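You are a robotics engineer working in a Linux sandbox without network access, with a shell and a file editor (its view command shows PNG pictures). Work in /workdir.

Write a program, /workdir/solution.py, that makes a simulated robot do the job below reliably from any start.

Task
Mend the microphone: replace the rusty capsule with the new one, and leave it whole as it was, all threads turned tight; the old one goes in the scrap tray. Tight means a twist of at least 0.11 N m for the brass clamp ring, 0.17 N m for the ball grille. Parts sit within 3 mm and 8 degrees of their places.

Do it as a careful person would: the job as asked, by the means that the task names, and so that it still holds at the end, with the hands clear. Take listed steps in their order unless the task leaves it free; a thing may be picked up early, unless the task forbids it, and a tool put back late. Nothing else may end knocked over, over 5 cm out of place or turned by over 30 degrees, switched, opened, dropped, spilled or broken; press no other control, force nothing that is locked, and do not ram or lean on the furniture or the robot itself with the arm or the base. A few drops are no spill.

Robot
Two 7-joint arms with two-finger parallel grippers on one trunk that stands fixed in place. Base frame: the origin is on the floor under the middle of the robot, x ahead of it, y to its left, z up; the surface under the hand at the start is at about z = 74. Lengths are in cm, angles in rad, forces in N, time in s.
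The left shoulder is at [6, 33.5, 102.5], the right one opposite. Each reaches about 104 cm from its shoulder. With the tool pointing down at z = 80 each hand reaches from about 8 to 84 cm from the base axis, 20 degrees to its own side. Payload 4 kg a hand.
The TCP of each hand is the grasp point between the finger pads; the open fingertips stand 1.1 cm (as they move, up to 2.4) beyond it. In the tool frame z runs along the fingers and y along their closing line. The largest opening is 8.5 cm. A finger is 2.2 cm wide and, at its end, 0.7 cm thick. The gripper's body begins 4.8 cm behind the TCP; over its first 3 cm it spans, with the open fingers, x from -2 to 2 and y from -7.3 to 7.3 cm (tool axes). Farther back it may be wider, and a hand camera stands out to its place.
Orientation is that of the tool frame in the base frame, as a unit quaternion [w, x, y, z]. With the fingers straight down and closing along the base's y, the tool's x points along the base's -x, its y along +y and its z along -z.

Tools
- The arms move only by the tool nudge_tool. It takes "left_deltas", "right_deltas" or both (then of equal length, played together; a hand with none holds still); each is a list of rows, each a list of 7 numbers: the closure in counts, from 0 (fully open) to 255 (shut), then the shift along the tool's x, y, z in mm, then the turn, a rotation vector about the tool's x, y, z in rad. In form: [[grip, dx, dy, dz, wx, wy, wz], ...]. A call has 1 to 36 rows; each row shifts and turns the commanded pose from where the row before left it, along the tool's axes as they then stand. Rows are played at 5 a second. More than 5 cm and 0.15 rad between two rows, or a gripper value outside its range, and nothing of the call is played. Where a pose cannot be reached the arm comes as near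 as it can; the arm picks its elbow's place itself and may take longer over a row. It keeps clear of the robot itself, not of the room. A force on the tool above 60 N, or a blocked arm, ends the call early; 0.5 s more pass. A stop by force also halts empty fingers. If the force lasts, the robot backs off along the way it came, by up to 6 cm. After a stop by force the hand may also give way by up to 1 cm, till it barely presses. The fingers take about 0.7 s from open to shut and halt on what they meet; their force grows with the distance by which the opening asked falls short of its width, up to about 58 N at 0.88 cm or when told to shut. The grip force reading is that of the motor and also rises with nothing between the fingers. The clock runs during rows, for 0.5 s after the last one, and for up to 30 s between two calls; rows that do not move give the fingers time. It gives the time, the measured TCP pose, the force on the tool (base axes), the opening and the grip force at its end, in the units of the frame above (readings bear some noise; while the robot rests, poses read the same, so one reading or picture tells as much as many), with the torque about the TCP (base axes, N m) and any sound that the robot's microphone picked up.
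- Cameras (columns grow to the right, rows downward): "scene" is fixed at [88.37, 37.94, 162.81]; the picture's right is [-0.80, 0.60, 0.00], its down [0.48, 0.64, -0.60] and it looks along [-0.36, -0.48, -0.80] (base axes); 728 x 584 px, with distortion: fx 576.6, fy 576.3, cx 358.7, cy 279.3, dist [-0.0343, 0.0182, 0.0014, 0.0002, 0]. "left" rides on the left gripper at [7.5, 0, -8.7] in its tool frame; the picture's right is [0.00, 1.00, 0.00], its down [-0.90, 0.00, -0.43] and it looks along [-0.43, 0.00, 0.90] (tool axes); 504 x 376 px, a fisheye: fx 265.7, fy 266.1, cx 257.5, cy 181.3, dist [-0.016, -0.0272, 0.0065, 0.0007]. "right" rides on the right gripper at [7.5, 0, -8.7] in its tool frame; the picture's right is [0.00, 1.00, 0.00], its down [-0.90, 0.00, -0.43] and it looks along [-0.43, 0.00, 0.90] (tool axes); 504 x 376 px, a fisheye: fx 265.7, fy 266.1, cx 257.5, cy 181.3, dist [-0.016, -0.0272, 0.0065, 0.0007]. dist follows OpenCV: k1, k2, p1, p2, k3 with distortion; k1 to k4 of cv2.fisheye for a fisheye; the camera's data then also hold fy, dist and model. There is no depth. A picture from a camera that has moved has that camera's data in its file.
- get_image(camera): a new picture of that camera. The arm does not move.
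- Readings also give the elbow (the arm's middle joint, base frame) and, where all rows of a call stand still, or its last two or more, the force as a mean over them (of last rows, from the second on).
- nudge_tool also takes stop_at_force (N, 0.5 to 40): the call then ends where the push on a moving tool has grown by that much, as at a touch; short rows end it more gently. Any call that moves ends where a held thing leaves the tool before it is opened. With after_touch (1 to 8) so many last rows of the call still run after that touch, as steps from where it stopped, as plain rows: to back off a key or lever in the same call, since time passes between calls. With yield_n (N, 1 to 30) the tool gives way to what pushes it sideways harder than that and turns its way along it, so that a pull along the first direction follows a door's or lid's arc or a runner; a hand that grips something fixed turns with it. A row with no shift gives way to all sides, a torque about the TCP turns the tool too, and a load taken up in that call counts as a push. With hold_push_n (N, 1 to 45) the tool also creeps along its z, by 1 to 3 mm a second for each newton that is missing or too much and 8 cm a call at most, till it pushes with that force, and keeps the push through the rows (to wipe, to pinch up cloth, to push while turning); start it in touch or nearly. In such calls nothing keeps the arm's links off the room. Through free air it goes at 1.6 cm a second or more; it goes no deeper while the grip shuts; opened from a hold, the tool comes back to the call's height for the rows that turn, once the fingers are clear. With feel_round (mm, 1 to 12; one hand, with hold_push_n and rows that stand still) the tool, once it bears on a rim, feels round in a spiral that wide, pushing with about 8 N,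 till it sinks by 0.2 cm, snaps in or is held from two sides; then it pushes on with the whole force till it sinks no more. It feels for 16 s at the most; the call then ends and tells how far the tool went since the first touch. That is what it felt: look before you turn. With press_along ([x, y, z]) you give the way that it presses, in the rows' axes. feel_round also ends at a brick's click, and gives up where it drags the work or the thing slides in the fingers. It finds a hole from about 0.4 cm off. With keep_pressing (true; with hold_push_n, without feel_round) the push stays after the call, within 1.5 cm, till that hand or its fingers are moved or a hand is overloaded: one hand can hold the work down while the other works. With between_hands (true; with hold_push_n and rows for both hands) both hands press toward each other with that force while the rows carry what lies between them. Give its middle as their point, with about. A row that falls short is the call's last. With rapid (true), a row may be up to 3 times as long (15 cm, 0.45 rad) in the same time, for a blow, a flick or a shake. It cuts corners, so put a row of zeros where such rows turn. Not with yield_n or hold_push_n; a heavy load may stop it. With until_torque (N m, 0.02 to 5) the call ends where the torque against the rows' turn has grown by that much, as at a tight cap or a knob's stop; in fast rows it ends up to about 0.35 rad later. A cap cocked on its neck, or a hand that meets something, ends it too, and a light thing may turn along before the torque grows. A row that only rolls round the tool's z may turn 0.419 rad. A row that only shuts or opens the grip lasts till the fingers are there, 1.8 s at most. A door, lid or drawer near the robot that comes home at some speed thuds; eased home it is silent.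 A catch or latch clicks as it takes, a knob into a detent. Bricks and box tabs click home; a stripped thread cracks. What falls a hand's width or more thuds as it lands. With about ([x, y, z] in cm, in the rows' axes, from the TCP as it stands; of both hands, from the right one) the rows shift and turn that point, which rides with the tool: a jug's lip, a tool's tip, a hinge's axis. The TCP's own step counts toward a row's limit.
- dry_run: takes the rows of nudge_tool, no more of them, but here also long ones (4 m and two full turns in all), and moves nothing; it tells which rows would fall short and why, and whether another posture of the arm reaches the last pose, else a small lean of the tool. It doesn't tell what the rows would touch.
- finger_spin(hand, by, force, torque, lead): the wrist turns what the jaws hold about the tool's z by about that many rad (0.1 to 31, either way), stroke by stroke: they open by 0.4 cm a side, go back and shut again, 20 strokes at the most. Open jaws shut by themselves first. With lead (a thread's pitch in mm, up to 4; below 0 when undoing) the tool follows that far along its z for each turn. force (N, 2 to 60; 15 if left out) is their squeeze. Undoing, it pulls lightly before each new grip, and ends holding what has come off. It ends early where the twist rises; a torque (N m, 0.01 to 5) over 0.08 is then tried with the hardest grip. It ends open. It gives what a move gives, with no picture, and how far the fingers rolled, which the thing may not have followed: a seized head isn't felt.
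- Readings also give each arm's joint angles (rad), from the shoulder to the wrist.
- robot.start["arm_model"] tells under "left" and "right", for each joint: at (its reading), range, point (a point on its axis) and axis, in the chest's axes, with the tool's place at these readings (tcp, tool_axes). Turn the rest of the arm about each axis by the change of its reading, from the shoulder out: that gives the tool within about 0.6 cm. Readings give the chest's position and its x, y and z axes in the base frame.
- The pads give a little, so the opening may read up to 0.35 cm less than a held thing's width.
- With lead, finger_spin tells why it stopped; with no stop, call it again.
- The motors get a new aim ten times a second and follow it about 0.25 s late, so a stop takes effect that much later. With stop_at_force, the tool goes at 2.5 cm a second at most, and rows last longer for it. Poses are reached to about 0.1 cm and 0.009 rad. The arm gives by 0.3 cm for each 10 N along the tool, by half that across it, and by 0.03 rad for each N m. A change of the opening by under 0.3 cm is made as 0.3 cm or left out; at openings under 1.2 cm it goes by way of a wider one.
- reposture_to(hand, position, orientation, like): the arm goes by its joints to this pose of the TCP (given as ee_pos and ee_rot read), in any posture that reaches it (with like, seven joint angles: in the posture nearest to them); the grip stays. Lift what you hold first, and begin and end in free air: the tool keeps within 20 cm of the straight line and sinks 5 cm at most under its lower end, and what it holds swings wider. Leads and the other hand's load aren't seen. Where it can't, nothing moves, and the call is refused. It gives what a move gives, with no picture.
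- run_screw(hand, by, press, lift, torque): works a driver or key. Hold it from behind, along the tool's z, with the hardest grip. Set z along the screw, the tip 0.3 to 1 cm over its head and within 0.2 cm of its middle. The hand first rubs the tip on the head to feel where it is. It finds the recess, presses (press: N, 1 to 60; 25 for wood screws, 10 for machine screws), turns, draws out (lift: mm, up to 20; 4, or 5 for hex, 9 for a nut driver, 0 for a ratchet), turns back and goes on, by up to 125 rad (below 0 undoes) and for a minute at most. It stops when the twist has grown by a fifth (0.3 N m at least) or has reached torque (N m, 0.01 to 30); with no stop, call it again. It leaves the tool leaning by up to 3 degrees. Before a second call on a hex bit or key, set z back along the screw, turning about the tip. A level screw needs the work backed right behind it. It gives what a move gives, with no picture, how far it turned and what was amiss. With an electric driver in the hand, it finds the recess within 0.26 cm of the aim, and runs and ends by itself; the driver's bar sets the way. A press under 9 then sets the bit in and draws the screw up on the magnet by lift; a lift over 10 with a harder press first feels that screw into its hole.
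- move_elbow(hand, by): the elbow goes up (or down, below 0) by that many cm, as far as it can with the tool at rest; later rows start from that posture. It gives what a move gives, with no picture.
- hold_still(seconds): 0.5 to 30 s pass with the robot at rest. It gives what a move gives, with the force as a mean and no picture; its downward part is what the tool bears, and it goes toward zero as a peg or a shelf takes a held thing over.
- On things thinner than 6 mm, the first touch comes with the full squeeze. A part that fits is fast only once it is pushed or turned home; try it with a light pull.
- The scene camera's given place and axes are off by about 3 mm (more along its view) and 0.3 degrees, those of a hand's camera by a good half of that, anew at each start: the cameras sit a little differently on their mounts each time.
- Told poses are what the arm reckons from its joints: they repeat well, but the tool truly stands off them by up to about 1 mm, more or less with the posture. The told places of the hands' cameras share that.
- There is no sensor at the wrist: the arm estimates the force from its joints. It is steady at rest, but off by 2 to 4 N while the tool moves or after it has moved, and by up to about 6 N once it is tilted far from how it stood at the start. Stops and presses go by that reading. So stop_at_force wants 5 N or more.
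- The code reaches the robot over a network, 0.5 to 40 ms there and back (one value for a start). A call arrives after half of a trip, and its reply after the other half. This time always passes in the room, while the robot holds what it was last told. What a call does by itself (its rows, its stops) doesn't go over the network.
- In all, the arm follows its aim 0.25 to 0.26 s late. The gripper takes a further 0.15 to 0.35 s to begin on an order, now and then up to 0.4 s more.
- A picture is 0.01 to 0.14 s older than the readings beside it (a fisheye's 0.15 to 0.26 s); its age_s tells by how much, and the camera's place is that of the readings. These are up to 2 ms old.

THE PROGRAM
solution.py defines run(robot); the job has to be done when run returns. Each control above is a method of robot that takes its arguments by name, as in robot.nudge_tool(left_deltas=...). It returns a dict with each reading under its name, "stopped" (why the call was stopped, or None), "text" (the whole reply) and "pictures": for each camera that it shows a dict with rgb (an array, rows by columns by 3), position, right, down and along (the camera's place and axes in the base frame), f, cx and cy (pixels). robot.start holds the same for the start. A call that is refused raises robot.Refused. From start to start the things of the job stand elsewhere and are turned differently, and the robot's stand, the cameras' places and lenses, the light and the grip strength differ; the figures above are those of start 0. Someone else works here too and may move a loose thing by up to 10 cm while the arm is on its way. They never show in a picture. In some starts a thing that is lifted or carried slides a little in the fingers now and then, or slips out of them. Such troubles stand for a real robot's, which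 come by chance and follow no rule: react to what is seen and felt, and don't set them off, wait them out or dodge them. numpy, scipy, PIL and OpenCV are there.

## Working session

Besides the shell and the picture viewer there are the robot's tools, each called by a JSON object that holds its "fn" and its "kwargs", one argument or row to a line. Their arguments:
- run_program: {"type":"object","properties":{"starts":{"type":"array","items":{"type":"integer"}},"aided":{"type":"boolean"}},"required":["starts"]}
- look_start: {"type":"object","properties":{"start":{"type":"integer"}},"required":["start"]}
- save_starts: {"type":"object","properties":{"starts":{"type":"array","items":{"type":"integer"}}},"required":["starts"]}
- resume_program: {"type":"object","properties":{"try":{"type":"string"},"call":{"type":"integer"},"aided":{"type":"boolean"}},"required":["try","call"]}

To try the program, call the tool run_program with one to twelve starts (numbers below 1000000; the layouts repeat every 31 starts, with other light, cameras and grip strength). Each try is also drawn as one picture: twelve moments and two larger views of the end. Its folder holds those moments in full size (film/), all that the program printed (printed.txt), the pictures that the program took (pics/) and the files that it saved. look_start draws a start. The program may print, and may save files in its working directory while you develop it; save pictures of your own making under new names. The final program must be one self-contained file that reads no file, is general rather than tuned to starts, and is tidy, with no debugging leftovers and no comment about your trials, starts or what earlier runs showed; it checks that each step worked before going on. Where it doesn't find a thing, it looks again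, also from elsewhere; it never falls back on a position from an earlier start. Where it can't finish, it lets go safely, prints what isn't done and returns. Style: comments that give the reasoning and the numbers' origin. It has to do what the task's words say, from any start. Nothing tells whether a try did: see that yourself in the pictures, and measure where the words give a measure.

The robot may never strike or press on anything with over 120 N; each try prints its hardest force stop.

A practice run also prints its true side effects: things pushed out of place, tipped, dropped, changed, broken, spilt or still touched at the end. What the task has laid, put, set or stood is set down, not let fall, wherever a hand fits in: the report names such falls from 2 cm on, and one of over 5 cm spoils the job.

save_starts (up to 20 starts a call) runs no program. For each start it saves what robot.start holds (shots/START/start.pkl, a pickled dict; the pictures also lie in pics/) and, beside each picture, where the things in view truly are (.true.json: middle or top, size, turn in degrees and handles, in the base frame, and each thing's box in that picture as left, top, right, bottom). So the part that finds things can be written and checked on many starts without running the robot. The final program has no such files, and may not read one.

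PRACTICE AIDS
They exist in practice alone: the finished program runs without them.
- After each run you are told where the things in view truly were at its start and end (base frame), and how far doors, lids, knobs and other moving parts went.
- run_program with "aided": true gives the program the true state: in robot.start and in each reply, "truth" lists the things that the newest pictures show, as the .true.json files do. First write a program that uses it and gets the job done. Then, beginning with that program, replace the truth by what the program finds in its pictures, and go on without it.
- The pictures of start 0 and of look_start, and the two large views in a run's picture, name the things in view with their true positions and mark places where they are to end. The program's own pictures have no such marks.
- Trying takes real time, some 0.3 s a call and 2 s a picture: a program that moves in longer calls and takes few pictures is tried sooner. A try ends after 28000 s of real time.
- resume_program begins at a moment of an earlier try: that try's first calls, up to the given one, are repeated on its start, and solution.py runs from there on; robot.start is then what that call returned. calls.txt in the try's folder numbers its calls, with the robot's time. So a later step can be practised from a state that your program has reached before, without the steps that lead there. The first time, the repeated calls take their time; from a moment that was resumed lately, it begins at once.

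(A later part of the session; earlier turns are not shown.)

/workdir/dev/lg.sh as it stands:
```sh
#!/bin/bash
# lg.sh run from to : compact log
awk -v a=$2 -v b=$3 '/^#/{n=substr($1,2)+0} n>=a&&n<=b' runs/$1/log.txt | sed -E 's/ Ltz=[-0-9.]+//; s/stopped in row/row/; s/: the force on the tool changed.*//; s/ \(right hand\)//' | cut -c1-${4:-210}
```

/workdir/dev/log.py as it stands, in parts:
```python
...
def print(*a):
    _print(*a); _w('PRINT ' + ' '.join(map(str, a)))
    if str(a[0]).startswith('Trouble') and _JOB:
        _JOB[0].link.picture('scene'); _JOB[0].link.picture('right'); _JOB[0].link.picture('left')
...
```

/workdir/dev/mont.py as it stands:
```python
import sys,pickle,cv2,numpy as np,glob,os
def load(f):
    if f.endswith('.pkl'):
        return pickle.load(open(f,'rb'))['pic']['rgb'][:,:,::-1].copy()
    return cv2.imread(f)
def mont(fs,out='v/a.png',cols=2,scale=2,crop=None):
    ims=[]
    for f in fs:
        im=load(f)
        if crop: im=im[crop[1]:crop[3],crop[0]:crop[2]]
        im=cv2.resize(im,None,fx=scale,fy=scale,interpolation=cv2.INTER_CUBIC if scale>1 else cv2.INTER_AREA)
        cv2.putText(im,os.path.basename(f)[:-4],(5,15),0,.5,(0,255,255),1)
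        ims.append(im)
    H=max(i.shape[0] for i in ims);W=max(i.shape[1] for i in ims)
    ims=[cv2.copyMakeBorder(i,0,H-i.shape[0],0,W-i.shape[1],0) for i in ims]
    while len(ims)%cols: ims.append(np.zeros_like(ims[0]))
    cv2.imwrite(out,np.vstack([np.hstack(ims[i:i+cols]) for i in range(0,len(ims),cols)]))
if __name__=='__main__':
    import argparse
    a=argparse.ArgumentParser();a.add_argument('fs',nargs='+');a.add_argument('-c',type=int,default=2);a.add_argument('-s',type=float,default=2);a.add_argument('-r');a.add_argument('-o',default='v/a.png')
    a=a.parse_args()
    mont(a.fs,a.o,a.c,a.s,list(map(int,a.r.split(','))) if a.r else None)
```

{"fn": "run_program", "kwargs": {
  "starts": [250,251,252,253,254,255,256,257,258,259,260,261],
  "aided": true
}}

```text
start 250: the program ran to its end; ended at 475 s after 243 calls; force stops 0; side effects: none; picture: runs/042_start250/film.png
truly, at the start (base frame, cm): new capsule middle [63.0, -11.1, 76.7], turned 62.0 degrees; ball grille middle [64.0, 1.0, 89.7], turned 90.0 degrees; scrap tray top [68.8, 22.2, 74.4], turned 70.0 degrees; microphone leaflet middle [42.8, -0.8, 87.3], turned 101.0 degrees; microphone handle middle [64.0, 1.0, 82.0], turned 90.0 degrees; capsule block middle [63.0, -11.1, 74.9], turned 62.0 degrees; service stand middle [64.0, 1.0, 76.8], turned 90.0 degrees
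truly, at the end (base frame, cm): ball grille middle [64.1, 1.0, 89.7], turned 19.0 degrees; rusty capsule middle [65.8, 20.9, 75.5], turned 135.0 degrees; scrap tray top [68.8, 22.2, 74.4], turned 70.0 degrees; microphone handle middle [64.1, 1.0, 82.0], turned 89.0 degrees; capsule block middle [62.9, -11.1, 74.9], turned 62.0 degrees; service stand middle [64.1, 1.0, 76.8], turned 90.0 degrees; microphone leaflet middle [42.8, -0.8, 87.3], turned 101.0 degrees; scrap tray middle [68.8, 22.2, 75.2], turned 70.0 degrees
Trouble: the right arm stopped in row 2 (right hand): the held thing left the tool; the commanded pose is now the measured one.
The clamp ring is tight: 0.39 N m after 12.9 rad.
The ball grille is tight: 0.32 N m after 15.8 rad.
The microphone is mended.
real 2452 s, cpu 5 s

start 251: the program ran to its end; ended at 501 s after 252 calls; force stops 0; side effects: none; picture: runs/042_start251/film.png
truly, at the start (base frame, cm): new capsule middle [62.2, -28.2, 76.7], turned 71.0 degrees; ball grille middle [59.0, -9.0, 89.7], turned 90.0 degrees; scrap tray top [62.0, 16.6, 74.4], turned 68.0 degrees; microphone leaflet middle [38.3, -4.9, 87.3], turned 85.0 degrees; microphone handle middle [59.0, -9.0, 82.0], turned 90.0 degrees; scrap tray middle [62.0, 16.6, 75.2], turned 68.0 degrees; service stand middle [59.0, -9.0, 76.8], turned 90.0 degrees
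truly, at the end (base frame, cm): ball grille middle [59.0, -9.0, 89.7], turned -62.0 degrees; rusty capsule middle [61.7, 16.5, 76.2], turned 90.0 degrees; scrap tray top [62.0, 16.6, 74.4], turned 68.0 degrees; microphone handle middle [59.0, -9.0, 82.0], turned 90.0 degrees; service stand middle [59.0, -9.0, 76.8], turned 90.0 degrees; capsule block middle [62.2, -28.2, 74.9], turned 71.0 degrees; microphone leaflet middle [38.3, -4.9, 87.3], turned 85.0 degrees
Trouble: the right arm stopped in row 2 (right hand): the held thing left the tool; the commanded pose is now the measured one.
The clamp ring is tight: 0.29 N m after 12.8 rad.
The ball grille is tight: 0.27 N m after 15.8 rad.
The microphone is mended.
real 2593 s, cpu 6 s

start 252: the program ran to its end; ended at 484 s after 253 calls; force stops 0; side effects: none; picture: runs/042_start252/film.png
truly, at the start (base frame, cm): new capsule middle [64.3, -20.7, 76.7], turned 94.0 degrees; ball grille middle [59.0, -4.0, 89.7], turned 90.0 degrees; scrap tray top [64.3, 17.6, 74.4], turned 109.0 degrees; microphone leaflet middle [36.2, -12.0, 87.3], turned 80.0 degrees; microphone handle middle [59.0, -4.0, 82.0], turned 90.0 degrees
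truly, at the end (base frame, cm): ball grille middle [59.1, -4.0, 89.7], turned 29.0 degrees; rusty capsule middle [64.1, 17.7, 76.2], turned 90.0 degrees; scrap tray top [64.3, 17.7, 74.4], turned 109.0 degrees; microphone handle middle [59.1, -4.0, 82.0], turned 90.0 degrees; capsule block middle [64.4, -20.7, 74.9], turned 94.0 degrees; service stand middle [59.0, -4.0, 76.8], turned 90.0 degrees; microphone leaflet middle [36.2, -12.0, 87.3], turned 80.0 degrees; scrap tray middle [64.3, 17.7, 75.2], turned 109.0 degrees
The clamp ring is tight: 0.48 N m after 12.8 rad.
Trouble: the ball grille isn't where it was.
The ball grille is tight: 0.34 N m after 15.8 rad.
The microphone is mended.
real 2603 s, cpu 6 s

start 253: the program ran to its end; ended at 466 s after 239 calls; force stops 0; side effects: none; picture: runs/042_start253/film.png
truly, at the start (base frame, cm): new capsule middle [63.8, -24.1, 76.7], turned 100.0 degrees; ball grille middle [59.0, -9.0, 89.7], turned 90.0 degrees; scrap tray top [59.5, 13.1, 74.4], turned 98.0 degrees; microphone leaflet middle [36.9, -10.4, 87.3], turned 97.0 degrees; microphone handle middle [59.0, -9.0, 82.0], turned 90.0 degrees; capsule block middle [63.8, -24.1, 74.9], turned 100.0 degrees; service stand middle [59.0, -9.0, 76.8], turned 90.0 degrees; scrap tray middle [59.5, 13.1, 75.2], turned 98.0 degrees
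truly, at the end (base frame, cm): ball grille middle [59.1, -8.9, 89.7], turned -68.0 degrees; rusty capsule middle [59.2, 12.9, 76.2], turned 91.0 degrees; scrap tray top [59.5, 13.1, 74.4], turned 98.0 degrees; microphone handle middle [59.1, -8.9, 82.0], turned 92.0 degrees; capsule block middle [63.8, -24.1, 74.9], turned 100.0 degrees; service stand middle [59.0, -9.0, 76.8], turned 90.0 degrees; microphone leaflet middle [36.9, -10.4, 87.3], turned 97.0 degrees; scrap tray middle [59.5, 13.1, 75.2], turned 98.0 degrees
The clamp ring is tight: 0.42 N m after 12.8 rad.
The ball grille is tight: 0.35 N m after 15.8 rad.
The microphone is mended.
real 2397 s, cpu 5 s

start 254: the program ran to its end; ended at 480 s after 250 calls; force stops 0; side effects: none; picture: runs/042_start254/film.png
truly, at the start (base frame, cm): new capsule middle [61.8, -24.3, 76.7], turned 61.0 degrees; ball grille middle [59.0, -9.0, 89.7], turned 90.0 degrees; scrap tray top [62.1, 11.8, 74.4], turned 76.0 degrees; microphone leaflet middle [36.5, -5.1, 87.3], turned 79.0 degrees; microphone handle middle [59.0, -9.0, 82.0], turned 90.0 degrees; scrap tray middle [62.1, 11.8, 75.2], turned 76.0 degrees; service stand middle [59.0, -9.0, 76.8], turned 90.0 degrees
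truly, at the end (base frame, cm): ball grille middle [59.0, -9.0, 89.7], turned -90.0 degrees; rusty capsule middle [61.9, 11.8, 76.2], turned 91.0 degrees; scrap tray top [62.2, 11.9, 74.4], turned 76.0 degrees; microphone handle middle [59.0, -9.0, 82.0], turned 90.0 degrees; capsule block middle [61.8, -24.3, 74.9], turned 61.0 degrees; service stand middle [59.0, -9.0, 76.8], turned 90.0 degrees; microphone leaflet middle [36.5, -5.1, 87.3], turned 79.0 degrees; scrap tray middle [62.2, 11.9, 75.2], turned 76.0 degrees
The clamp ring is tight: 0.34 N m after 12.8 rad.
The ball grille is tight: 0.62 N m after 16.1 rad.
The microphone is mended.
real 2553 s, cpu 5 s

start 255: the program ran to its end; ended at 339 s after 183 calls; force stops 0; side effects: none; picture: runs/042_start255/film.png
truly, at the start (base frame, cm): new capsule middle [59.9, -22.9, 76.7], turned 110.0 degrees; ball grille middle [59.0, -9.0, 89.7], turned 90.0 degrees; scrap tray top [59.7, 14.5, 74.4], turned 102.0 degrees; microphone leaflet middle [39.0, -11.8, 87.3], turned 90.0 degrees; microphone handle middle [59.0, -9.0, 82.0], turned 90.0 degrees; capsule block middle [59.9, -22.9, 74.9], turned 110.0 degrees
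truly, at the end (base frame, cm): black pop filter middle [66.5, -31.7, 75.4], turned 89.0 degrees; brass clamp ring middle [59.9, -40.0, 74.7], turned 96.0 degrees; ball grille middle [53.7, -31.5, 76.9], turned 18.0 degrees; rusty capsule middle [59.7, 14.5, 76.2], turned 91.0 degrees; scrap tray top [59.8, 14.5, 74.4], turned 102.0 degrees; microphone handle middle [59.0, -9.0, 82.0], turned 90.0 degrees; capsule block middle [59.9, -22.9, 74.9], turned 110.0 degrees; microphone leaflet middle [39.0, -11.8, 87.3], turned 90.0 degrees; service stand middle [59.0, -9.0, 76.8], turned 90.0 degrees; scrap tray middle [59.8, 14.5, 75.2], turned 102.0 degrees
Trouble: the new capsule has slid in the fingers.
Trouble: the new capsule found no floor.
Trouble: the new capsule found no floor.
Trouble: the new capsule found no floor.
Trouble: the new capsule found no floor.
Trouble: the new capsule found no floor.
Trouble: the right arm stopped in row 4 (right hand): the held thing left the tool; the commanded pose is now the measured one.
Not done: fitting the new capsule, fitting the clamp ring, fitting the pop filter, fitting the ball grille, leaving the microphone in its stand.
real 1710 s, cpu 4 s

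start 256: the program ran to its end; ended at 502 s after 285 calls; force stops 0; side effects: none; picture: runs/042_start256/film.png
truly, at the start (base frame, cm): new capsule middle [61.0, -17.2, 76.7], turned 70.0 degrees; ball grille middle [59.0, -4.0, 89.7], turned 90.0 degrees; scrap tray top [63.2, 17.1, 74.4], turned 57.0 degrees; microphone leaflet middle [36.6, -1.5, 87.3], turned 103.0 degrees; microphone handle middle [59.0, -4.0, 82.0], turned 90.0 degrees; scrap tray middle [63.2, 17.1, 75.2], turned 57.0 degrees; service stand middle [59.0, -4.0, 76.8], turned 90.0 degrees
truly, at the end (base frame, cm): black pop filter middle [59.0, -4.0, 90.4], turned -1.0 degrees; brass clamp ring middle [59.1, -4.0, 88.3], turned -158.0 degrees; ball grille middle [56.0, -45.0, 76.7], turned 162.0 degrees; rusty capsule middle [62.9, 17.3, 76.2], turned 91.0 degrees; scrap tray top [63.2, 17.1, 74.4], turned 57.0 degrees; microphone handle middle [59.1, -4.0, 82.0], turned 89.0 degrees; capsule block middle [61.0, -17.2, 74.9], turned 70.0 degrees; service stand middle [59.0, -4.0, 76.8], turned 90.0 degrees; microphone leaflet middle [36.6, -1.5, 87.3], turned 103.0 degrees; scrap tray middle [63.2, 17.1, 75.2], turned 57.0 degrees
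The clamp ring is tight: 0.30 N m after 12.6 rad.
Trouble: the right arm stopped in row 8 (right hand): the held thing left the tool; the commanded pose is now the measured one.
Trouble: the right arm stopped in row 4 (right hand): the held thing left the tool; the commanded pose is now the measured one.
Trouble: the ball grille has left the fingers.
Trouble: the ball grille isn't where it was.
Trouble: the ball grille wasn't gripped.
Trouble: the ball grille wasn't gripped.
Not done: fitting the ball grille, leaving the microphone in its stand.
real 2540 s, cpu 6 s

start 257: the program ran to its end; ended at 509 s after 252 calls; force stops 0; side effects: none; picture: runs/042_start257/film.png
truly, at the start (base frame, cm): new capsule middle [70.9, -30.6, 76.7], turned 81.0 degrees; ball grille middle [69.0, -14.0, 89.7], turned 90.0 degrees; scrap tray top [71.6, 3.0, 74.4], turned 111.0 degrees; microphone leaflet middle [49.6, -9.0, 87.3], turned 92.0 degrees
truly, at the end (base frame, cm): ball grille middle [69.0, -14.0, 89.7], turned 29.0 degrees; rusty capsule middle [71.5, 3.0, 76.2], turned 91.0 degrees; scrap tray top [71.7, 3.1, 74.4], turned 111.0 degrees; microphone handle middle [69.0, -14.0, 82.0], turned 91.0 degrees; capsule block middle [70.9, -30.7, 74.9], turned 81.0 degrees; service stand middle [69.0, -14.0, 76.8], turned 90.0 degrees; microphone leaflet middle [49.6, -9.0, 87.3], turned 92.0 degrees; scrap tray middle [71.7, 3.1, 75.2], turned 111.0 degrees
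Trouble: the clamp ring has left the fingers.
The clamp ring is tight: 0.29 N m after 12.8 rad.
The ball grille is tight: 0.49 N m after 15.9 rad.
The microphone is mended.
real 2600 s, cpu 5 s

start 258: the program ran to its end; ended at 460 s after 233 calls; force stops 0; side effects: none; picture: runs/042_start258/film.png
truly, at the start (base frame, cm): new capsule middle [62.0, -19.1, 76.7], turned 89.0 degrees; ball grille middle [59.0, -4.0, 89.7], turned 90.0 degrees; scrap tray top [60.0, 17.5, 74.4], turned 57.0 degrees; microphone leaflet middle [36.6, -4.8, 87.3], turned 80.0 degrees; microphone handle middle [59.0, -4.0, 82.0], turned 90.0 degrees; capsule block middle [62.0, -19.1, 74.9], turned 89.0 degrees
truly, at the end (base frame, cm): ball grille middle [59.0, -4.0, 89.7], turned -62.0 degrees; rusty capsule middle [60.0, 17.6, 76.2], turned 90.0 degrees; scrap tray top [60.0, 17.5, 74.4], turned 57.0 degrees; microphone handle middle [59.0, -4.0, 82.0], turned 90.0 degrees; capsule block middle [62.0, -19.1, 74.9], turned 89.0 degrees; service stand middle [59.0, -4.0, 76.8], turned 90.0 degrees; microphone leaflet middle [36.6, -4.8, 87.3], turned 80.0 degrees; scrap tray middle [60.0, 17.5, 75.2], turned 57.0 degrees
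The clamp ring is tight: 0.46 N m after 12.8 rad.
The ball grille is tight: 0.30 N m after 15.8 rad.
The microphone is mended.
real 2408 s, cpu 5 s

start 259: the program ran to its end; ended at 599 s after 332 calls; force stops 0; side effects: none; picture: runs/042_start259/film.png
truly, at the start (base frame, cm): new capsule middle [57.7, -22.8, 76.7], turned 90.0 degrees; ball grille middle [59.0, -4.0, 89.7], turned 90.0 degrees; scrap tray top [58.4, 20.9, 74.4], turned 58.0 degrees; microphone leaflet middle [36.6, -1.8, 87.3], turned 82.0 degrees; scrap tray middle [58.4, 20.9, 75.2], turned 58.0 degrees; microphone handle middle [59.0, -4.0, 82.0], turned 90.0 degrees; capsule block middle [57.7, -22.8, 74.9], turned 90.0 degrees; service stand middle [59.0, -4.0, 76.8], turned 90.0 degrees
truly, at the end (base frame, cm): ball grille middle [59.0, -4.0, 89.7], turned -71.0 degrees; rusty capsule middle [58.2, 21.0, 76.2], turned 91.0 degrees; scrap tray top [58.5, 21.0, 74.4], turned 58.0 degrees; microphone handle middle [59.0, -4.0, 82.0], turned 91.0 degrees; capsule block middle [57.7, -22.8, 74.9], turned 90.0 degrees; service stand middle [59.0, -4.0, 76.8], turned 90.0 degrees; microphone leaflet middle [36.6, -1.8, 87.3], turned 82.0 degrees
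Trouble: the right arm stopped in row 2 (right hand): the held thing left the tool; the commanded pose is now the measured one.
The clamp ring is tight: 0.27 N m after 12.6 rad.
Trouble: the right arm stopped in row 2 (right hand): the held thing left the tool; the commanded pose is now the measured one.
Trouble: the right arm stopped in row 1 (right hand): the held thing left the tool; the commanded pose is now the measured one.
Trouble: the right arm stopped in row 2 (right hand): the held thing left the tool; the commanded pose is now the measured one.
Trouble: the right arm stopped in row 2 (right hand): the held thing left the tool; the commanded pose is now the measured one.
The ball grille is tight: 0.29 N m after 15.8 rad.
The microphone is mended.
real 3039 s, cpu 7 s

start 260: the program ran to its end; ended at 450 s after 222 calls; force stops 0; side effects: none; picture: runs/042_start260/film.png
truly, at the start (base frame, cm): new capsule middle [63.9, -13.8, 76.7], turned 101.0 degrees; ball grille middle [59.0, 6.0, 89.7], turned 90.0 degrees; scrap tray top [64.0, 29.0, 74.4], turned 79.0 degrees; microphone handle middle [59.0, 6.0, 82.0], turned 90.0 degrees; microphone leaflet middle [35.0, 16.9, 87.3], turned 83.0 degrees; capsule block middle [63.9, -13.8, 74.9], turned 101.0 degrees; service stand middle [59.0, 6.0, 76.8], turned 90.0 degrees
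truly, at the end (base frame, cm): ball grille middle [59.0, 6.0, 89.7], turned 10.0 degrees; rusty capsule middle [61.2, 28.2, 75.5], turned 138.0 degrees; scrap tray top [64.0, 29.0, 74.4], turned 79.0 degrees; microphone handle middle [59.0, 6.0, 82.0], turned 89.0 degrees; service stand middle [59.0, 6.0, 76.8], turned 90.0 degrees; capsule block middle [63.9, -13.9, 74.9], turned 101.0 degrees; microphone leaflet middle [35.0, 16.9, 87.3], turned 83.0 degrees; scrap tray middle [64.0, 29.0, 75.2], turned 79.0 degrees
The clamp ring is tight: 0.23 N m after 12.6 rad.
The ball grille is tight: 0.30 N m after 15.8 rad.
The microphone is mended.
real 2340 s, cpu 5 s

start 261: the program ran to its end; ended at 477 s after 238 calls; force stops 0; side effects: none; picture: runs/042_start261/film.png
truly, at the start (base frame, cm): new capsule middle [61.2, -33.0, 76.7], turned 122.0 degrees; ball grille middle [64.0, -14.0, 89.7], turned 90.0 degrees; scrap tray top [64.4, 3.5, 74.4], turned 71.0 degrees; microphone leaflet middle [44.2, -4.4, 87.3], turned 83.0 degrees; capsule block middle [61.2, -33.0, 74.9], turned 122.0 degrees; microphone handle middle [64.0, -14.0, 82.0], turned 90.0 degrees
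truly, at the end (base frame, cm): ball grille middle [64.0, -14.0, 89.7], turned -60.0 degrees; rusty capsule middle [64.1, 3.4, 76.2], turned 91.0 degrees; scrap tray top [64.4, 3.5, 74.4], turned 71.0 degrees; microphone handle middle [64.0, -14.0, 82.0], turned 84.0 degrees; service stand middle [64.0, -14.0, 76.8], turned 90.0 degrees; capsule block middle [61.2, -33.0, 74.9], turned 122.0 degrees; microphone leaflet middle [44.2, -4.4, 87.3], turned 83.0 degrees; scrap tray middle [64.4, 3.5, 75.2], turned 71.0 degrees
The clamp ring is tight: 0.22 N m after 12.6 rad.
The ball grille is tight: 0.46 N m after 16.1 rad.
The microphone is mended.
real 2373 s, cpu 5 s
```

```bash
cd /workdir; python3 dev/slack.py '042*'; grep -H "held thing left the tool" runs/042*/log.txt | grep -v PRINT | sed -E 's/ j7=.*w=/ w=/; s/stopped in row//; s/the held thing left the tool; the commanded pose is now the measured one//' | cut -c10-290; echo; dev/lg.sh 042_start255 98 140 300
```

```text
042_start250/ R#128 LOST
042_start251/ R#128 LOST
042_start255/ N#110 travel d1.7 t0>1 | None#169 LOST
042_start256/ G#214 LOST
042_start257/ R#61 LOST
042_start258/ R#127 travel d0.6 t0>1
042_start259/ R#132 LOST
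12
start250/log.txt:#128 t=264.7 (6) mount:ring/fetch:ring R p=[67.39,-31.94,79.64] w=0.0 ff=30.0 Lz=83.33 Lfz=0.2 Ltz=0.05 STOP  2 (right hand):  TRUTH R[68.2,-31.3,74.7]y122t0
start251/log.txt:#128 t=274.6 (6) mount:ring/fetch:ring R p=[66.41,-37.77,79.55] w=0.0 ff=31.8 Lz=83.22 Lfz=0.7 Ltz=0.23 STOP  2 (right hand):  TRUTH R[66.8,-37.6,74.7]y114t0
start253/log.txt:#180 t=361.2 (8) mount:filter/lower_on:filter/sinks R p=[59.04,-9.11,93.42] w=3.04 ff=15.8 Lz=83.34 Lfz=-0.2 Ltz=0.91 STOP  7 (right hand):  TRUTH F[59.0,-9.0,91.8]y92t3
start255/log.txt:#169 t=322.5 (6) recover:capsule/park/set_down:capsule R p=[53.2,-48.02,86.62] w=0.0 ff=30.3 Lz=83.31 Lfz=-2.6 Ltz=-0.12 STOP  4 (right hand):  {heard: thud} TRUTH N[52.2,-84.9,52.7]y-119t157
start256/log.txt:#179 t=365.6 (10) mount:filter/lower_on:filter/travel R p=[64.66,-21.63,97.68] w=2.62 ff=4.5 Lz=83.33 Lfz=-1.1 Ltz=0.67 STOP  8 (right hand):  TRUTH F[64.7,-21.5,95.9]y87t0 N[59.0,-4.0,89.3]y74t0
start256/log.txt:#214 t=418.7 (8) mount:grille/screw_on:grille/lower_on:grille/travel R p=[53.14,-24.73,92.65] w=4.26 ff=0.0 Lz=83.33 Lfz=-0.8 Ltz=0.68 STOP  4 (right hand):  TRUTH G[56.0,-32.6,76.7]y15t103
start257/log.txt:#61 t=155.5 (10) remove:ring/take_off:ring R p=[69.08,-13.97,93.8] w=0.0 ff=24.9 Lz=83.14 Lfz=4.1 Ltz=0.06 STOP  7 (right hand):  TRUTH R[69.1,-14.0,88.5]y-41t0
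start257/log.txt:#192 t=388.6 (8) mount:filter/fetch:filter/grip:filter R p=[73.22,-41.37,77.02] w=2.75 ff=2.1 Lz=83.35 Lfz=3.2 Ltz=0.03 STOP  1 (right hand):  TRUTH F[73.1,-41.4,75.4]y87t0 N[69.1,-14.1,89.3]y80t0
start259/log.txt:#132 t=281.6 (6) mount:ring/fetch:ring R p=[53.3,-32.54,79.68] w=0.0 ff=33.9 Lz=83.41 Lfz=-2.4 Ltz=0.24 STOP  2 (right hand):  TRUTH R[54.0,-32.5,74.7]y114t0
start259/log.txt:#191 t=382.1 (5) mount:filter/fetch:filter R p=[66.41,-27.99,80.13] w=2.72 ff=0.0 Lz=83.41 Lfz=-2.3 Ltz=0.41 STOP  2 (right hand):  TRUTH F[66.3,-28.0,75.4]y94t0
start259/log.txt:#207 t=402.2 (4) mount:filter/fetch:filter R p=[66.45,-28.02,78.33] w=2.77 ff=2.6 Lz=83.41 Lfz=-0.9 Ltz=0.44 STOP  1 (right hand):  TRUTH F[66.4,-28.0,76.6]y94t0
start259/log.txt:#226 t=429.8 (5) mount:filter/fetch:filter R p=[66.81,-27.9,80.19] w=2.72 ff=0.2 Lz=83.41 Lfz=-1.2 Ltz=0.49 STOP  2 (right hand):  TRUTH F[66.7,-27.9,75.4]y154t0
start259/log.txt:#243 t=450.4 (4) mount:filter/fetch:filter R p=[66.75,-27.85,79.9] w=3.19 ff=1.4 Lz=83.4 Lfz=-0.2 Ltz=0.48 STOP  2 (right hand):  TRUTH F[66.8,-27.8,75.4]y153t0

#98 t=229.1 (10) mount:capsule/steady L p=[59.09,-8.86,83.3] j7=2.67 f=[-1.9,2.2,-2.5] tz=0.08 w=3.76 ff=0.0
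#99 t=230.2 (7) mount:capsule/steady L p=[59.08,-8.86,83.31] j7=2.67 f=[-1.8,1.9,-2.2] tz=0.04 w=3.15 ff=40.2
#100 PIC right mount:capsule/steady 
     fit see_head [59.05 -8.96 86.2 ] -> [59.07 -8.95 86.2 ] q=0.71
#101 t=233.2 (13) mount:capsule/fetch:capsule/search/travel R p=[60.23,-23.1,95.63] j7=-0.13 f=[0.2,-0.4,1.0] tz=-0.02 w=8.53 ff=0.0 Lz=83.31 Lfz=-2.1
#102 PIC right mount:capsule/fetch:capsule/search 
     find wooden block [ 59.94 -22.84  74.  ] q=0.92
     find pop filter [ 66.59 -31.76  74.  ] q=0.99
     find ball grille [ 53.74 -31.49  74.  ] q=0.52
     find clamp ring [ 60.05 -40.03  74.  ] q=0.80
#103 t=236.1 (13) mount:capsule/fetch:capsule/travel R p=[59.93,-22.9,82.81] j7=-0.10 f=[2.3,-2.0,-0.4] tz=0.05 w=8.53 ff=0.1 Lz=83.31 Lfz=-1.9
#104 PIC right mount:capsule/fetch:capsule 
     fit fetch [ 59.94 -22.84  74.9 ] -> [ 59.9 -22.8  74.9] q=0.42
#105 t=240.6 (20) mount:capsule/fetch:capsule R p=[59.93,-22.8,78.77] j7=-0.10 f=[0.7,-0.3,0.8] tz=0.13 w=3.97 ff=0.0 Lz=83.31 Lfz=-1.7
#106 t=242.4 (10) mount:capsule/fetch:capsule R p=[59.93,-22.8,78.77] j7=-0.10 f=[0.8,-0.4,1.0] tz=0.13 w=1.91 ff=17.2 Lz=83.31 Lfz=-1.8 TRUTH N[59.9,-22.8,76.7]y110t0 B[59.9,-22.8,74.9]y110t0
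#107 t=245.2 (15) mount:capsule/fetch:capsule R p=[59.86,-22.74,78.72] j7=-1.38 f=[0.9,-1.0,-0.5] tz=-0.08 w=3.19 ff=0.1 Lz=83.31 Lfz=-1.9
#108 t=246.3 (6) mount:capsule/fetch:capsule/grip:capsule R p=[59.85,-22.74,78.72] j7=-1.38 f=[1.4,-0.7,-1.0] tz=-0.06 w=1.91 ff=39.6 Lz=83.31 Lfz=-1.9 TRUTH N[59.9,-22.8,76.7]y109t0
#109 t=247.2 (5) mount:capsule/fetch:capsule R p=[59.88,-22.76,81.74] j7=-1.40 f=[1.7,-0.8,-1.1] tz=-0.17 w=1.91 ff=39.5 Lz=83.31 Lfz=-1.6 TRUTH N[59.9,-22.8,79.7]y109t0 B[59.9,-22.9,74.9]y110t0
#110 t=249.8 (15) mount:capsule/plug_in/lower_on:capsule/travel R p=[59.02,-8.89,98.34] j7=-1.75 f=[0.5,-0.7,0.5] tz=0.11 w=1.89 ff=40.2 Lz=83.31 Lfz=-1.9 TRUTH N[59.0,-9.0,94.6]y105t1
#111 PIC right mount:capsule/plug_in/lower_on:capsule/sag:capsule 
     fit sag [59.02 -8.9  94.49] -> [59.23 -7.87 94.49] q=0.29
PRINT Trouble: the new capsule has slid in the fingers.
#112 PIC scene  
#113 PIC right  
#114 PIC left  
#115 t=253.2 (10) recover:capsule R p=[59.01,-8.92,98.36] j7=-1.75 f=[-0.1,-0.3,0.8] tz=0.1 w=1.89 ff=40.0 Lz=83.31 Lfz=-1.6
#116 t=256.2 (16) recover:capsule/park/travel R p=[56.04,-27.02,98.37] j7=-0.02 f=[1.8,-1.6,0.5] tz=-0.1 w=1.89 ff=39.7 Lz=83.31 Lfz=-1.8 TRUTH N[56.1,-27.0,94.6]y-165t1
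#117 PIC right recover:capsule/park 
#118 t=258.3 (9) recover:capsule/park R p=[53.17,-47.93,98.31] j7=0.44 f=[1.5,0.8,0.2] tz=0.02 w=1.89 ff=39.2 Lz=83.31 Lfz=-1.2 TRUTH N[53.2,-47.9,94.6]y-165t1
#119 t=260.1 (9) recover:capsule/park/set_down:capsule R p=[53.29,-48.02,80.69] j7=0.50 f=[2.2,-0.6,0.2] tz=-0.06 w=1.89 ff=39.7 Lz=83.31 Lfz=-1.1 TRUTH N[53.3,-48.0,76.9]y-165t1
#120 t=261.7 (8) recover:capsule/park/set_down:capsule R p=[53.27,-48.02,79.54] j7=0.50 f=[1.6,0.1,0.5] tz=0.08 w=1.89 ff=39.6 Lz=83.31 Lfz=-1.7 STOP row 6
#121 t=262.8 (5) recover:capsule/park/set_down:capsule R p=[53.27,-48.03,79.54] j7=0.50 f=[1.6,0.0,0.2] tz=0.09 w=1.89 ff=39.9 Lz=83.31 Lfz=-1.8 STOP row 3
PRINT Trouble: the new capsule found no floor.
#122 PIC scene  
#123 PIC right  
#124 PIC left  
#125 t=265.8 (9) recover:capsule R p=[53.27,-48.02,79.53] j7=0.50 f=[2.0,0.1,0.1] tz=0.08 w=1.89 ff=39.6 Lz=83.31 Lfz=-1.7
#126 t=268.7 (15) recover:capsule/park/travel R p=[55.93,-26.87,98.26] j7=-0.03 f=[1.4,-0.8,-1.1] tz=0.13 w=1.89 ff=39.7 Lz=83.31 Lfz=-1.9 TRUTH N[56.0,-26.9,94.5]y-165t1
#127 PIC right recover:capsule/park N[56.0,-26.9,94.6]y-165t1
#128 t=270.9 (9) recover:capsule/park R p=[53.11,-47.97,98.31] j7=0.43 f=[0.6,-0.2,-0.6] tz=0.04 w=1.89 ff=40.0 Lz=83.31 Lfz=-1.4 TRUTH N[53.2,-48.0,94.6]y-165t1
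#129 t=272.6 (9) recover:capsule/park/set_down:capsule R p=[53.28,-47.98,80.59] j7=0.50 f=[1.3,-0.8,0.9] tz=0.0 w=1.89 ff=39.6 Lz=83.31 Lfz=-1.2 TRUTH N[53.4,-48.0,76.9]y-165t1
#130 t=274.3 (8) recover:capsule/park/set_down:capsule R p=[53.31,-47.96,79.54] j7=0.51 f=[1.9,-0.5,0.6] tz=0.1 w=1.89 ff=40.0 Lz=83.31 Lfz=-1.3 STOP row 6
#131 t=275.3 (5) recover:capsule/park/set_down:capsule R p=[53.32,-47.97,79.54] j7=0.51 f=[1.6,-0.8,0.7] tz=0.09 w=1.89 ff=39.4 Lz=83.31 Lfz=-1.4 STOP row 3
PRINT Trouble: the new capsule found no floor.
#132 PIC scene  
#133 PIC right  
#134 PIC left  
#135 t=278.4 (9) recover:capsule R p=[53.31,-47.97,79.54] j7=0.51 f=[1.7,-0.8,0.6] tz=0.08 w=1.89 ff=39.7 Lz=83.31 Lfz=-1.3
#136 t=281.3 (16) recover:capsule/park/travel R p=[56.15,-27.11,98.35] j7=-0.02 f=[1.1,-0.9,-1.3] tz=-0.07 w=1.89 ff=39.8 Lz=83.31 Lfz=-1.6 TRUTH N[56.2,-27.1,94.6]y-165t1
#137 PIC right recover:capsule/park N[56.2,-27.0,94.6]y-165t1
#138 t=283.4 (9) recover:capsule/park R p=[53.25,-48.04,98.33] j7=0.43 f=[1.1,0.5,0.3] tz=-0.06 w=1.89 ff=39.5 Lz=83.31 Lfz=-1.2 TRUTH N[53.3,-48.0,94.6]y-165t1
#139 t=285.1 (8) recover:capsule/park/set_down:capsule R p=[53.21,-48.05,80.61] j7=0.48 f=[1.3,-0.1,-0.1] tz=0.03 w=1.89 ff=39.7 Lz=83.31 Lfz=-1.8 TRUTH N[53.3,-48.0,76.9]y-165t1
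#140 t=286.8 (9) recover:capsule/park/set_down:capsule R p=[53.24,-48.0,79.56] j7=0.50 f=[1.4,-0.6,1.0] tz=0.15 w=1.89 ff=40.0 Lz=83.31 Lfz=-1.9 STOP row 6
```

```bash
cd /workdir; n=$(grep -n "mount:grille" runs/042_start256/log.txt | head -1 | sed -E 's/^[0-9]+:#([0-9]+).*/\1/'); dev/lg.sh 042_start256 $n 290 280
```

```text
#205 t=405.7 (12) mount:grille/fetch:grille/search/travel R p=[53.0,-24.72,95.47] j7=-0.19 f=[1.7,-0.9,-0.2] tz=0.06 w=8.51 ff=0.1 Lz=83.33 Lfz=-0.4
#206 PIC right mount:grille/fetch:grille/search N[59.0,-4.0,89.3]y74t0
     find ball grille [ 52.99 -24.78  74.  ] q=0.48
#207 t=407.6 (6) mount:grille/fetch:grille/travel R p=[53.0,-24.76,81.24] j7=-0.19 f=[-0.5,-1.2,-0.2] tz=-0.19 w=8.51 ff=0.1 Lz=83.33 Lfz=-0.6 TRUTH N[59.1,-4.0,89.3]y74t0
#208 PIC right mount:grille/fetch:grille 
     fit fetch [ 52.99 -24.78  74.  ] -> [ 53.09 -24.72  74.  ] q=0.60
#209 t=410.3 (10) mount:grille/fetch:grille R p=[53.15,-24.69,77.23] j7=-0.19 f=[0.4,-2.2,-0.1] tz=-0.17 w=7.11 ff=0.0 Lz=83.33 Lfz=-0.5 TRUTH N[59.0,-4.0,89.3]y74t0
#210 t=411.6 (6) mount:grille/fetch:grille R p=[53.14,-24.71,77.34] j7=-0.19 f=[0.4,-1.1,0.9] tz=-0.19 w=5.17 ff=27.6 Lz=83.33 Lfz=-0.5 TRUTH N[59.1,-4.0,89.3]y74t0 G[53.1,-24.7,76.9]y26t0
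#211 t=414.5 (12) mount:grille/fetch:grille R p=[53.16,-24.75,77.31] j7=0.99 f=[0.0,-0.8,0.1] tz=-0.22 w=6.35 ff=0.1 Lz=83.33 Lfz=-0.6
#212 t=416.3 (9) mount:grille/fetch:grille/grip:grille R p=[53.13,-24.73,77.3] j7=0.99 f=[-0.1,-1.2,-0.5] tz=-0.29 w=5.17 ff=38.4 Lz=83.33 Lfz=-0.4 TRUTH G[53.1,-24.7,76.9]y27t0
#213 t=417.2 (6) mount:grille/fetch:grille R p=[53.08,-24.71,80.32] j7=1.02 f=[-0.7,-0.9,0.5] tz=-0.15 w=5.17 ff=38.3 Lz=83.33 Lfz=-0.5 TRUTH N[59.0,-4.0,89.3]y74t0 G[53.1,-24.7,79.9]y27t0
#214 t=418.7 (8) mount:grille/screw_on:grille/lower_on:grille/travel R p=[53.14,-24.73,92.65] j7=1.10 f=[0.4,-2.7,0.3] tz=-0.09 w=4.26 ff=0.0 Lz=83.33 Lfz=-0.8 STOP row 4: the held thing left the tool; the commanded pose is now the measured one TRUTH G[56.0,-32.6,76.7]y15t103
PRINT Trouble: the right arm row 4: the held thing left the tool; the commanded pose is now the measured one.
#215 PIC scene  N[59.1,-4.0,89.3]y74t0 G[55.5,-31.4,76.6]y23t79
#216 PIC right  
#217 PIC left  
#218 t=421.7 (10) recover:grille R p=[53.14,-24.74,92.65] j7=1.10 f=[0.6,-2.9,0.4] tz=-0.09 w=4.56 ff=0.0 Lz=83.33 Lfz=-0.7
#219 t=422.8 (6) recover:grille R p=[53.14,-24.74,92.65] j7=1.10 f=[0.5,-2.9,0.2] tz=-0.09 w=6.57 ff=0.1 Lz=83.33 Lfz=-0.6
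#220 t=423.5 (4) recover:grille/press_handle L p=[59.07,-3.9,83.33] j7=2.65 f=[-1.5,1.3,-0.7] tz=0.68 w=3.19 ff=49.8
#221 t=424.7 (7) recover:grille/travel R p=[53.09,-24.71,95.54] j7=1.12 f=[0.7,0.0,0.3] tz=-0.1 w=6.57 ff=0.0 Lz=83.33 Lfz=-0.6
#222 t=426.8 (13) mount:grille/fetch:grille/search/travel R p=[53.1,-24.75,95.51] j7=-0.26 f=[0.7,-2.2,0.0] tz=-0.05 w=8.51 ff=0.1 Lz=83.33 Lfz=-0.7
#223 PIC right mount:grille/fetch:grille/search 
     find ball grille [ 56.34 -30.76  74.  ] q=0.28
#224 t=428.9 (10) mount:grille/fetch:grille/travel R p=[56.3,-30.76,81.31] j7=-0.15 f=[1.2,-0.4,1.0] tz=-0.15 w=8.51 ff=0.0 Lz=83.33 Lfz=-0.5 TRUTH R[59.0,-4.0,88.3]y-158t0
#225 PIC right mount:grille/fetch:grille R[59.1,-4.0,88.3]y-158t0
     fit fetch [ 56.34 -30.76  74.  ] -> [ 56.05 -31.31  74.  ] q=0.21
#226 t=432.0 (15) mount:grille/fetch:grille R p=[56.03,-31.31,77.33] j7=-0.15 f=[-0.8,-2.0,-0.7] tz=-0.15 w=7.11 ff=0.1 Lz=83.33 Lfz=-0.7
#227 t=433.3 (7) mount:grille/fetch:grille R p=[56.03,-31.3,77.36] j7=-0.15 f=[-0.8,-1.6,-0.3] tz=-0.15 w=6.19 ff=49.8 Lz=83.33 Lfz=-0.9 TRUTH G[55.5,-31.6,76.6]y21t82
#228 t=435.6 (13) mount:grille/fetch:grille R p=[56.05,-31.29,77.3] j7=1.06 f=[0.1,-1.5,-0.4] tz=-0.22 w=6.31 ff=0.0 Lz=83.33 Lfz=-0.2 TRUTH G[54.3,-34.2,76.6]y11t104
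#229 t=436.8 (7) mount:grille/fetch:grille/grip:grille R p=[56.05,-31.26,77.49] j7=1.06 f=[0.4,-0.9,3.2] tz=-0.23 w=4.56 ff=1.5 Lz=83.33 Lfz=-0.5 TRUTH R[59.0,-4.0,88.3]y-158t0 G[54.9,-34.5,76.6]y6t101
#230 t=437.7 (5) mount:grille/fetch:grille R p=[56.07,-31.25,80.34] j7=1.09 f=[-1.0,-0.5,-0.8] tz=0.0 w=4.52 ff=0.1 Lz=83.33 Lfz=-0.3 TRUTH G[55.0,-34.7,76.7]y-1t106
PRINT Trouble: the ball grille has left the fingers.
#231 PIC scene  R[59.1,-4.0,88.3]y-158t0
#232 PIC right  
#233 PIC left  
#234 t=440.7 (10) recover:grille R p=[56.07,-31.25,80.33] j7=1.09 f=[-0.6,-1.6,-0.2] tz=-0.01 w=4.52 ff=0.0 Lz=83.33 Lfz=-0.2
#235 t=441.8 (6) recover:grille R p=[56.07,-31.25,80.33] j7=1.09 f=[-0.5,-1.6,-0.1] tz=-0.01 w=6.54 ff=0.0 Lz=83.33 Lfz=-0.2
#236 t=442.6 (4) recover:grille/press_handle L p=[59.07,-3.9,83.33] j7=2.65 f=[-1.7,1.2,-0.2] tz=0.66 w=3.19 ff=49.6
#237 t=444.3 (9) recover:grille/travel R p=[56.03,-31.3,95.58] j7=1.20 f=[0.0,-0.2,0.6] tz=-0.02 w=6.54 ff=0.0 Lz=83.33 Lfz=-0.4
#238 t=446.6 (12) mount:grille/fetch:grille/search/travel R p=[56.04,-31.27,95.55] j7=-0.16 f=[0.7,-1.0,-0.1] tz=-0.05 w=8.51 ff=0.1 Lz=83.33 Lfz=-0.6
#239 PIC right mount:grille/fetch:grille/search 
     find ball grille [ 54.9  -34.01  74.  ] q=0.29
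#240 t=448.5 (9) mount:grille/fetch:grille/travel R p=[54.92,-34.04,81.31] j7=-0.17 f=[1.2,-2.1,0.7] tz=-0.27 w=8.51 ff=0.0 Lz=83.33 Lfz=-0.5
#241 PIC right mount:grille/fetch:grille 
     fit fetch [ 54.9  -34.01  74.  ] -> [ 55.39 -33.97  74.  ] q=0.19
PRINT Trouble: the ball grille isn't where it was.
#242 PIC scene  
#243 PIC right  
#244 PIC left  
#245 t=451.9 (10) recover R p=[54.91,-34.04,81.34] j7=-0.18 f=[1.1,-2.0,0.4] tz=-0.3 w=8.51 ff=0.2 Lz=83.33 Lfz=-0.5
#246 t=452.6 (3) recover R p=[54.91,-34.04,81.34] j7=-0.18 f=[1.2,-2.0,0.2] tz=-0.3 w=8.51 ff=0.1 Lz=83.33 Lfz=-0.6
#247 t=453.3 (4) recover/press_handle L p=[59.07,-3.9,83.33] j7=2.65 f=[-1.5,1.0,-0.6] tz=0.51 w=3.19 ff=49.8
#248 t=455.1 (9) recover/travel R p=[54.92,-33.97,95.57] j7=-0.11 f=[-0.9,-1.3,-1.1] tz=-0.05 w=8.51 ff=0.1 Lz=83.33 Lfz=-0.8
#249 t=455.8 (4) mount:grille/fetch:grille/search/travel R p=[54.91,-33.97,95.53] j7=-0.11 f=[-0.9,-1.2,-0.8] tz=-0.05 w=8.51 ff=0.0 Lz=83.33 Lfz=-0.7
#250 PIC right mount:grille/fetch:grille/search 
     find ball grille [ 54.86 -33.98  74.  ] q=0.26
#251 t=457.8 (9) mount:grille/fetch:grille/travel R p=[54.92,-33.99,81.3] j7=-0.18 f=[1.2,-0.7,1.0] tz=-0.27 w=8.51 ff=0.1 Lz=83.33 Lfz=-0.6 TRUTH R[59.0,-4.0,88.3]y-158t0
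#252 PIC right mount:grille/fetch:grille R[59.1,-4.0,88.3]y-158t0
     fit fetch [ 54.86 -33.98  74.  ] -> [ 55.32 -33.95  74.  ] q=0.22
#253 t=460.4 (13) mount:grille/fetch:grille R p=[55.34,-33.99,77.29] j7=-0.20 f=[0.1,-0.9,0.1] tz=-0.17 w=7.11 ff=0.2 Lz=83.33 Lfz=-0.4 TRUTH G[55.0,-34.7,76.6]y-2t107
#254 t=461.6 (7) mount:grille/fetch:grille R p=[55.34,-33.99,77.33] j7=-0.20 f=[-0.1,-0.9,0.5] tz=-0.17 w=6.27 ff=49.5 Lz=83.33 Lfz=-0.6 TRUTH G[55.0,-34.4,76.6]y3t104
#255 t=463.9 (13) mount:grille/fetch:grille R p=[55.34,-34.01,77.35] j7=1.03 f=[0.8,-1.0,-0.9] tz=-0.25 w=6.35 ff=0.1 Lz=83.33 Lfz=-0.6 TRUTH G[55.8,-35.5,76.6]y6t120
#256 t=465.2 (7) mount:grille/fetch:grille/grip:grille R p=[55.32,-34.02,77.37] j7=1.03 f=[0.5,-1.1,-0.4] tz=-0.27 w=6.0 ff=49.9 Lz=83.33 Lfz=-0.5 TRUTH G[55.7,-35.5,76.6]y6t120
PRINT Trouble: the ball grille wasn't gripped.
#257 PIC scene  
#258 PIC right  
#259 PIC left  
#260 t=468.2 (11) recover R p=[55.33,-34.02,77.37] j7=1.03 f=[0.8,-1.0,-0.3] tz=-0.27 w=6.0 ff=49.6 Lz=83.34 Lfz=-0.5
#261 t=469.5 (8) recover R p=[55.35,-34.02,77.27] j7=1.04 f=[-0.9,-2.3,-1.3] tz=-0.17 w=8.09 ff=0.1 Lz=83.34 Lfz=-0.5
#262 t=470.3 (3) recover/press_handle L p=[59.07,-3.9,83.34] j7=2.65 f=[-1.3,1.2,-0.5] tz=0.76 w=3.19 ff=49.9
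#263 t=472.2 (9) recover/travel R p=[55.29,-33.98,95.58] j7=1.22 f=[1.4,-0.5,-0.4] tz=0.11 w=8.09 ff=0.1 Lz=83.34 Lfz=-0.6
#264 t=474.3 (11) mount:grille/fetch:grille/search/travel R p=[54.86,-33.97,95.51] j7=-0.16 f=[1.6,0.8,-2.2] tz=-0.22 w=8.51 ff=0.1 Lz=83.34 Lfz=-0.1
#265 PIC right mount:grille/fetch:grille/search 
     find ball grille [ 55.41 -34.76  74.  ] q=0.31
#266 t=476.2 (8) mount:grille/fetch:grille/travel R p=[55.5,-34.76,81.33] j7=-0.23 f=[0.8,0.2,-0.2] tz=0.02 w=8.51 ff=0.0 Lz=83.34 Lfz=-0.1 TRUTH R[59.0,-4.0,88.3]y-158t0
#267 PIC right mount:grille/fetch:grille R[59.1,-4.0,88.3]y-158t0
     fit fetch [ 55.41 -34.76  74.  ] -> [ 55.74 -35.12  74.  ] q=0.21
#268 t=479.1 (11) mount:grille/fetch:grille R p=[55.72,-35.14,77.26] j7=-0.24 f=[0.6,-1.0,-0.6] tz=0.0 w=7.11 ff=0.1 Lz=83.34 Lfz=-0.1
#269 t=480.5 (6) mount:grille/fetch:grille R p=[55.71,-35.14,77.22] j7=-0.24 f=[0.0,-0.8,-0.4] tz=0.01 w=5.13 ff=23.0 Lz=83.34 Lfz=-0.3 TRUTH G[55.4,-35.1,76.8]y-5t130
#270 t=483.3 (11) mount:grille/fetch:grille R p=[55.73,-35.15,77.3] j7=1.01 f=[0.7,0.0,1.0] tz=-0.35 w=6.38 ff=0.1 Lz=83.34 Lfz=0.0 TRUTH G[53.8,-43.0,76.7]y-151t116
#271 t=484.4 (5) mount:grille/fetch:grille/grip:grille R p=[55.76,-35.12,77.28] j7=1.01 f=[0.9,-0.7,1.6] tz=-0.3 w=4.52 ff=0.0 Lz=83.34 Lfz=-0.3 TRUTH G[55.9,-45.0,76.7]y162t121
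PRINT Trouble: the ball grille wasn't gripped.
#272 PIC scene  G[56.0,-45.0,76.7]y162t121
#273 PIC right  
#274 PIC left  
#275 t=487.4 (9) recover R p=[55.76,-35.12,77.29] j7=1.01 f=[1.1,-0.7,1.5] tz=-0.3 w=4.52 ff=0.1 Lz=83.34 Lfz=-0.3
#276 t=488.8 (6) recover R p=[55.76,-35.12,77.29] j7=1.01 f=[1.1,-0.8,1.5] tz=-0.3 w=6.54 ff=0.1 Lz=83.34 Lfz=-0.3
#277 t=489.5 (3) recover/press_handle L p=[59.07,-3.9,83.34] j7=2.65 f=[-0.9,0.7,-0.3] tz=0.67 w=3.19 ff=49.8
#278 t=491.4 (8) recover/travel R p=[55.72,-35.09,95.46] j7=1.18 f=[-0.1,-1.1,-1.5] tz=-0.46 w=6.54 ff=0.0 Lz=83.34 Lfz=-0.3
#279 t=492.1 (4) leave/release/press_handle L p=[59.07,-3.9,83.34] j7=2.65 f=[-0.6,1.0,-0.4] tz=0.67 w=3.19 ff=49.2
#280 t=493.6 (5) leave/release L p=[59.06,-3.9,83.32] j7=2.65 f=[-0.6,0.9,-1.1] tz=0.68 w=8.47 ff=0.1
#281 t=498.3 (10) leave/release L p=[44.89,42.09,115.02] j7=1.76 f=[-0.1,1.2,-0.4] tz=-0.04 w=8.47 ff=0.0
#282 t=501.8 (7) leave/travel R p=[58.93,-14.06,102.89] j7=-0.52 f=[1.4,-2.0,-1.9] tz=-0.12 w=8.51 ff=0.2 Lz=115.06 Lfz=-0.2
PRINT Not done: fitting the ball grille, leaving the microphone in its stand.
end scene 
end right 
end left 
PRINT real 2540 s, cpu 6 s
```

```bash
cd /workdir; python3 - <<'E'
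import pickle
for f in ['p215','p272']:
    d=pickle.load(open(f'runs/042_start256/{f}.pkl','rb'))
    for t in d['truth']:
        if 'grille' in t['name']: print(t)
E
cd runs/042_start256; python3 ../../dev/mont.py p223.pkl p225.pkl p239.pkl p241.pkl p265.pkl p267.pkl -c 3 -s 2.2 -r 130,20,390,280 -o ../../v/a.png
```

```text
{'name': 'ball grille', 'centre': [55.5, -31.4, 76.6], 'size': [5.1, 5.1, 5.7], 'yaw': 23.0, 'tilt': 79, 'foot_top_z': [72.9, 80.3]}
{'name': 'ball grille', 'centre': [56.0, -45.0, 76.7], 'size': [5.1, 5.1, 5.7], 'yaw': 162.0, 'tilt': 121, 'foot_top_z': [72.4, 81.0]}
```

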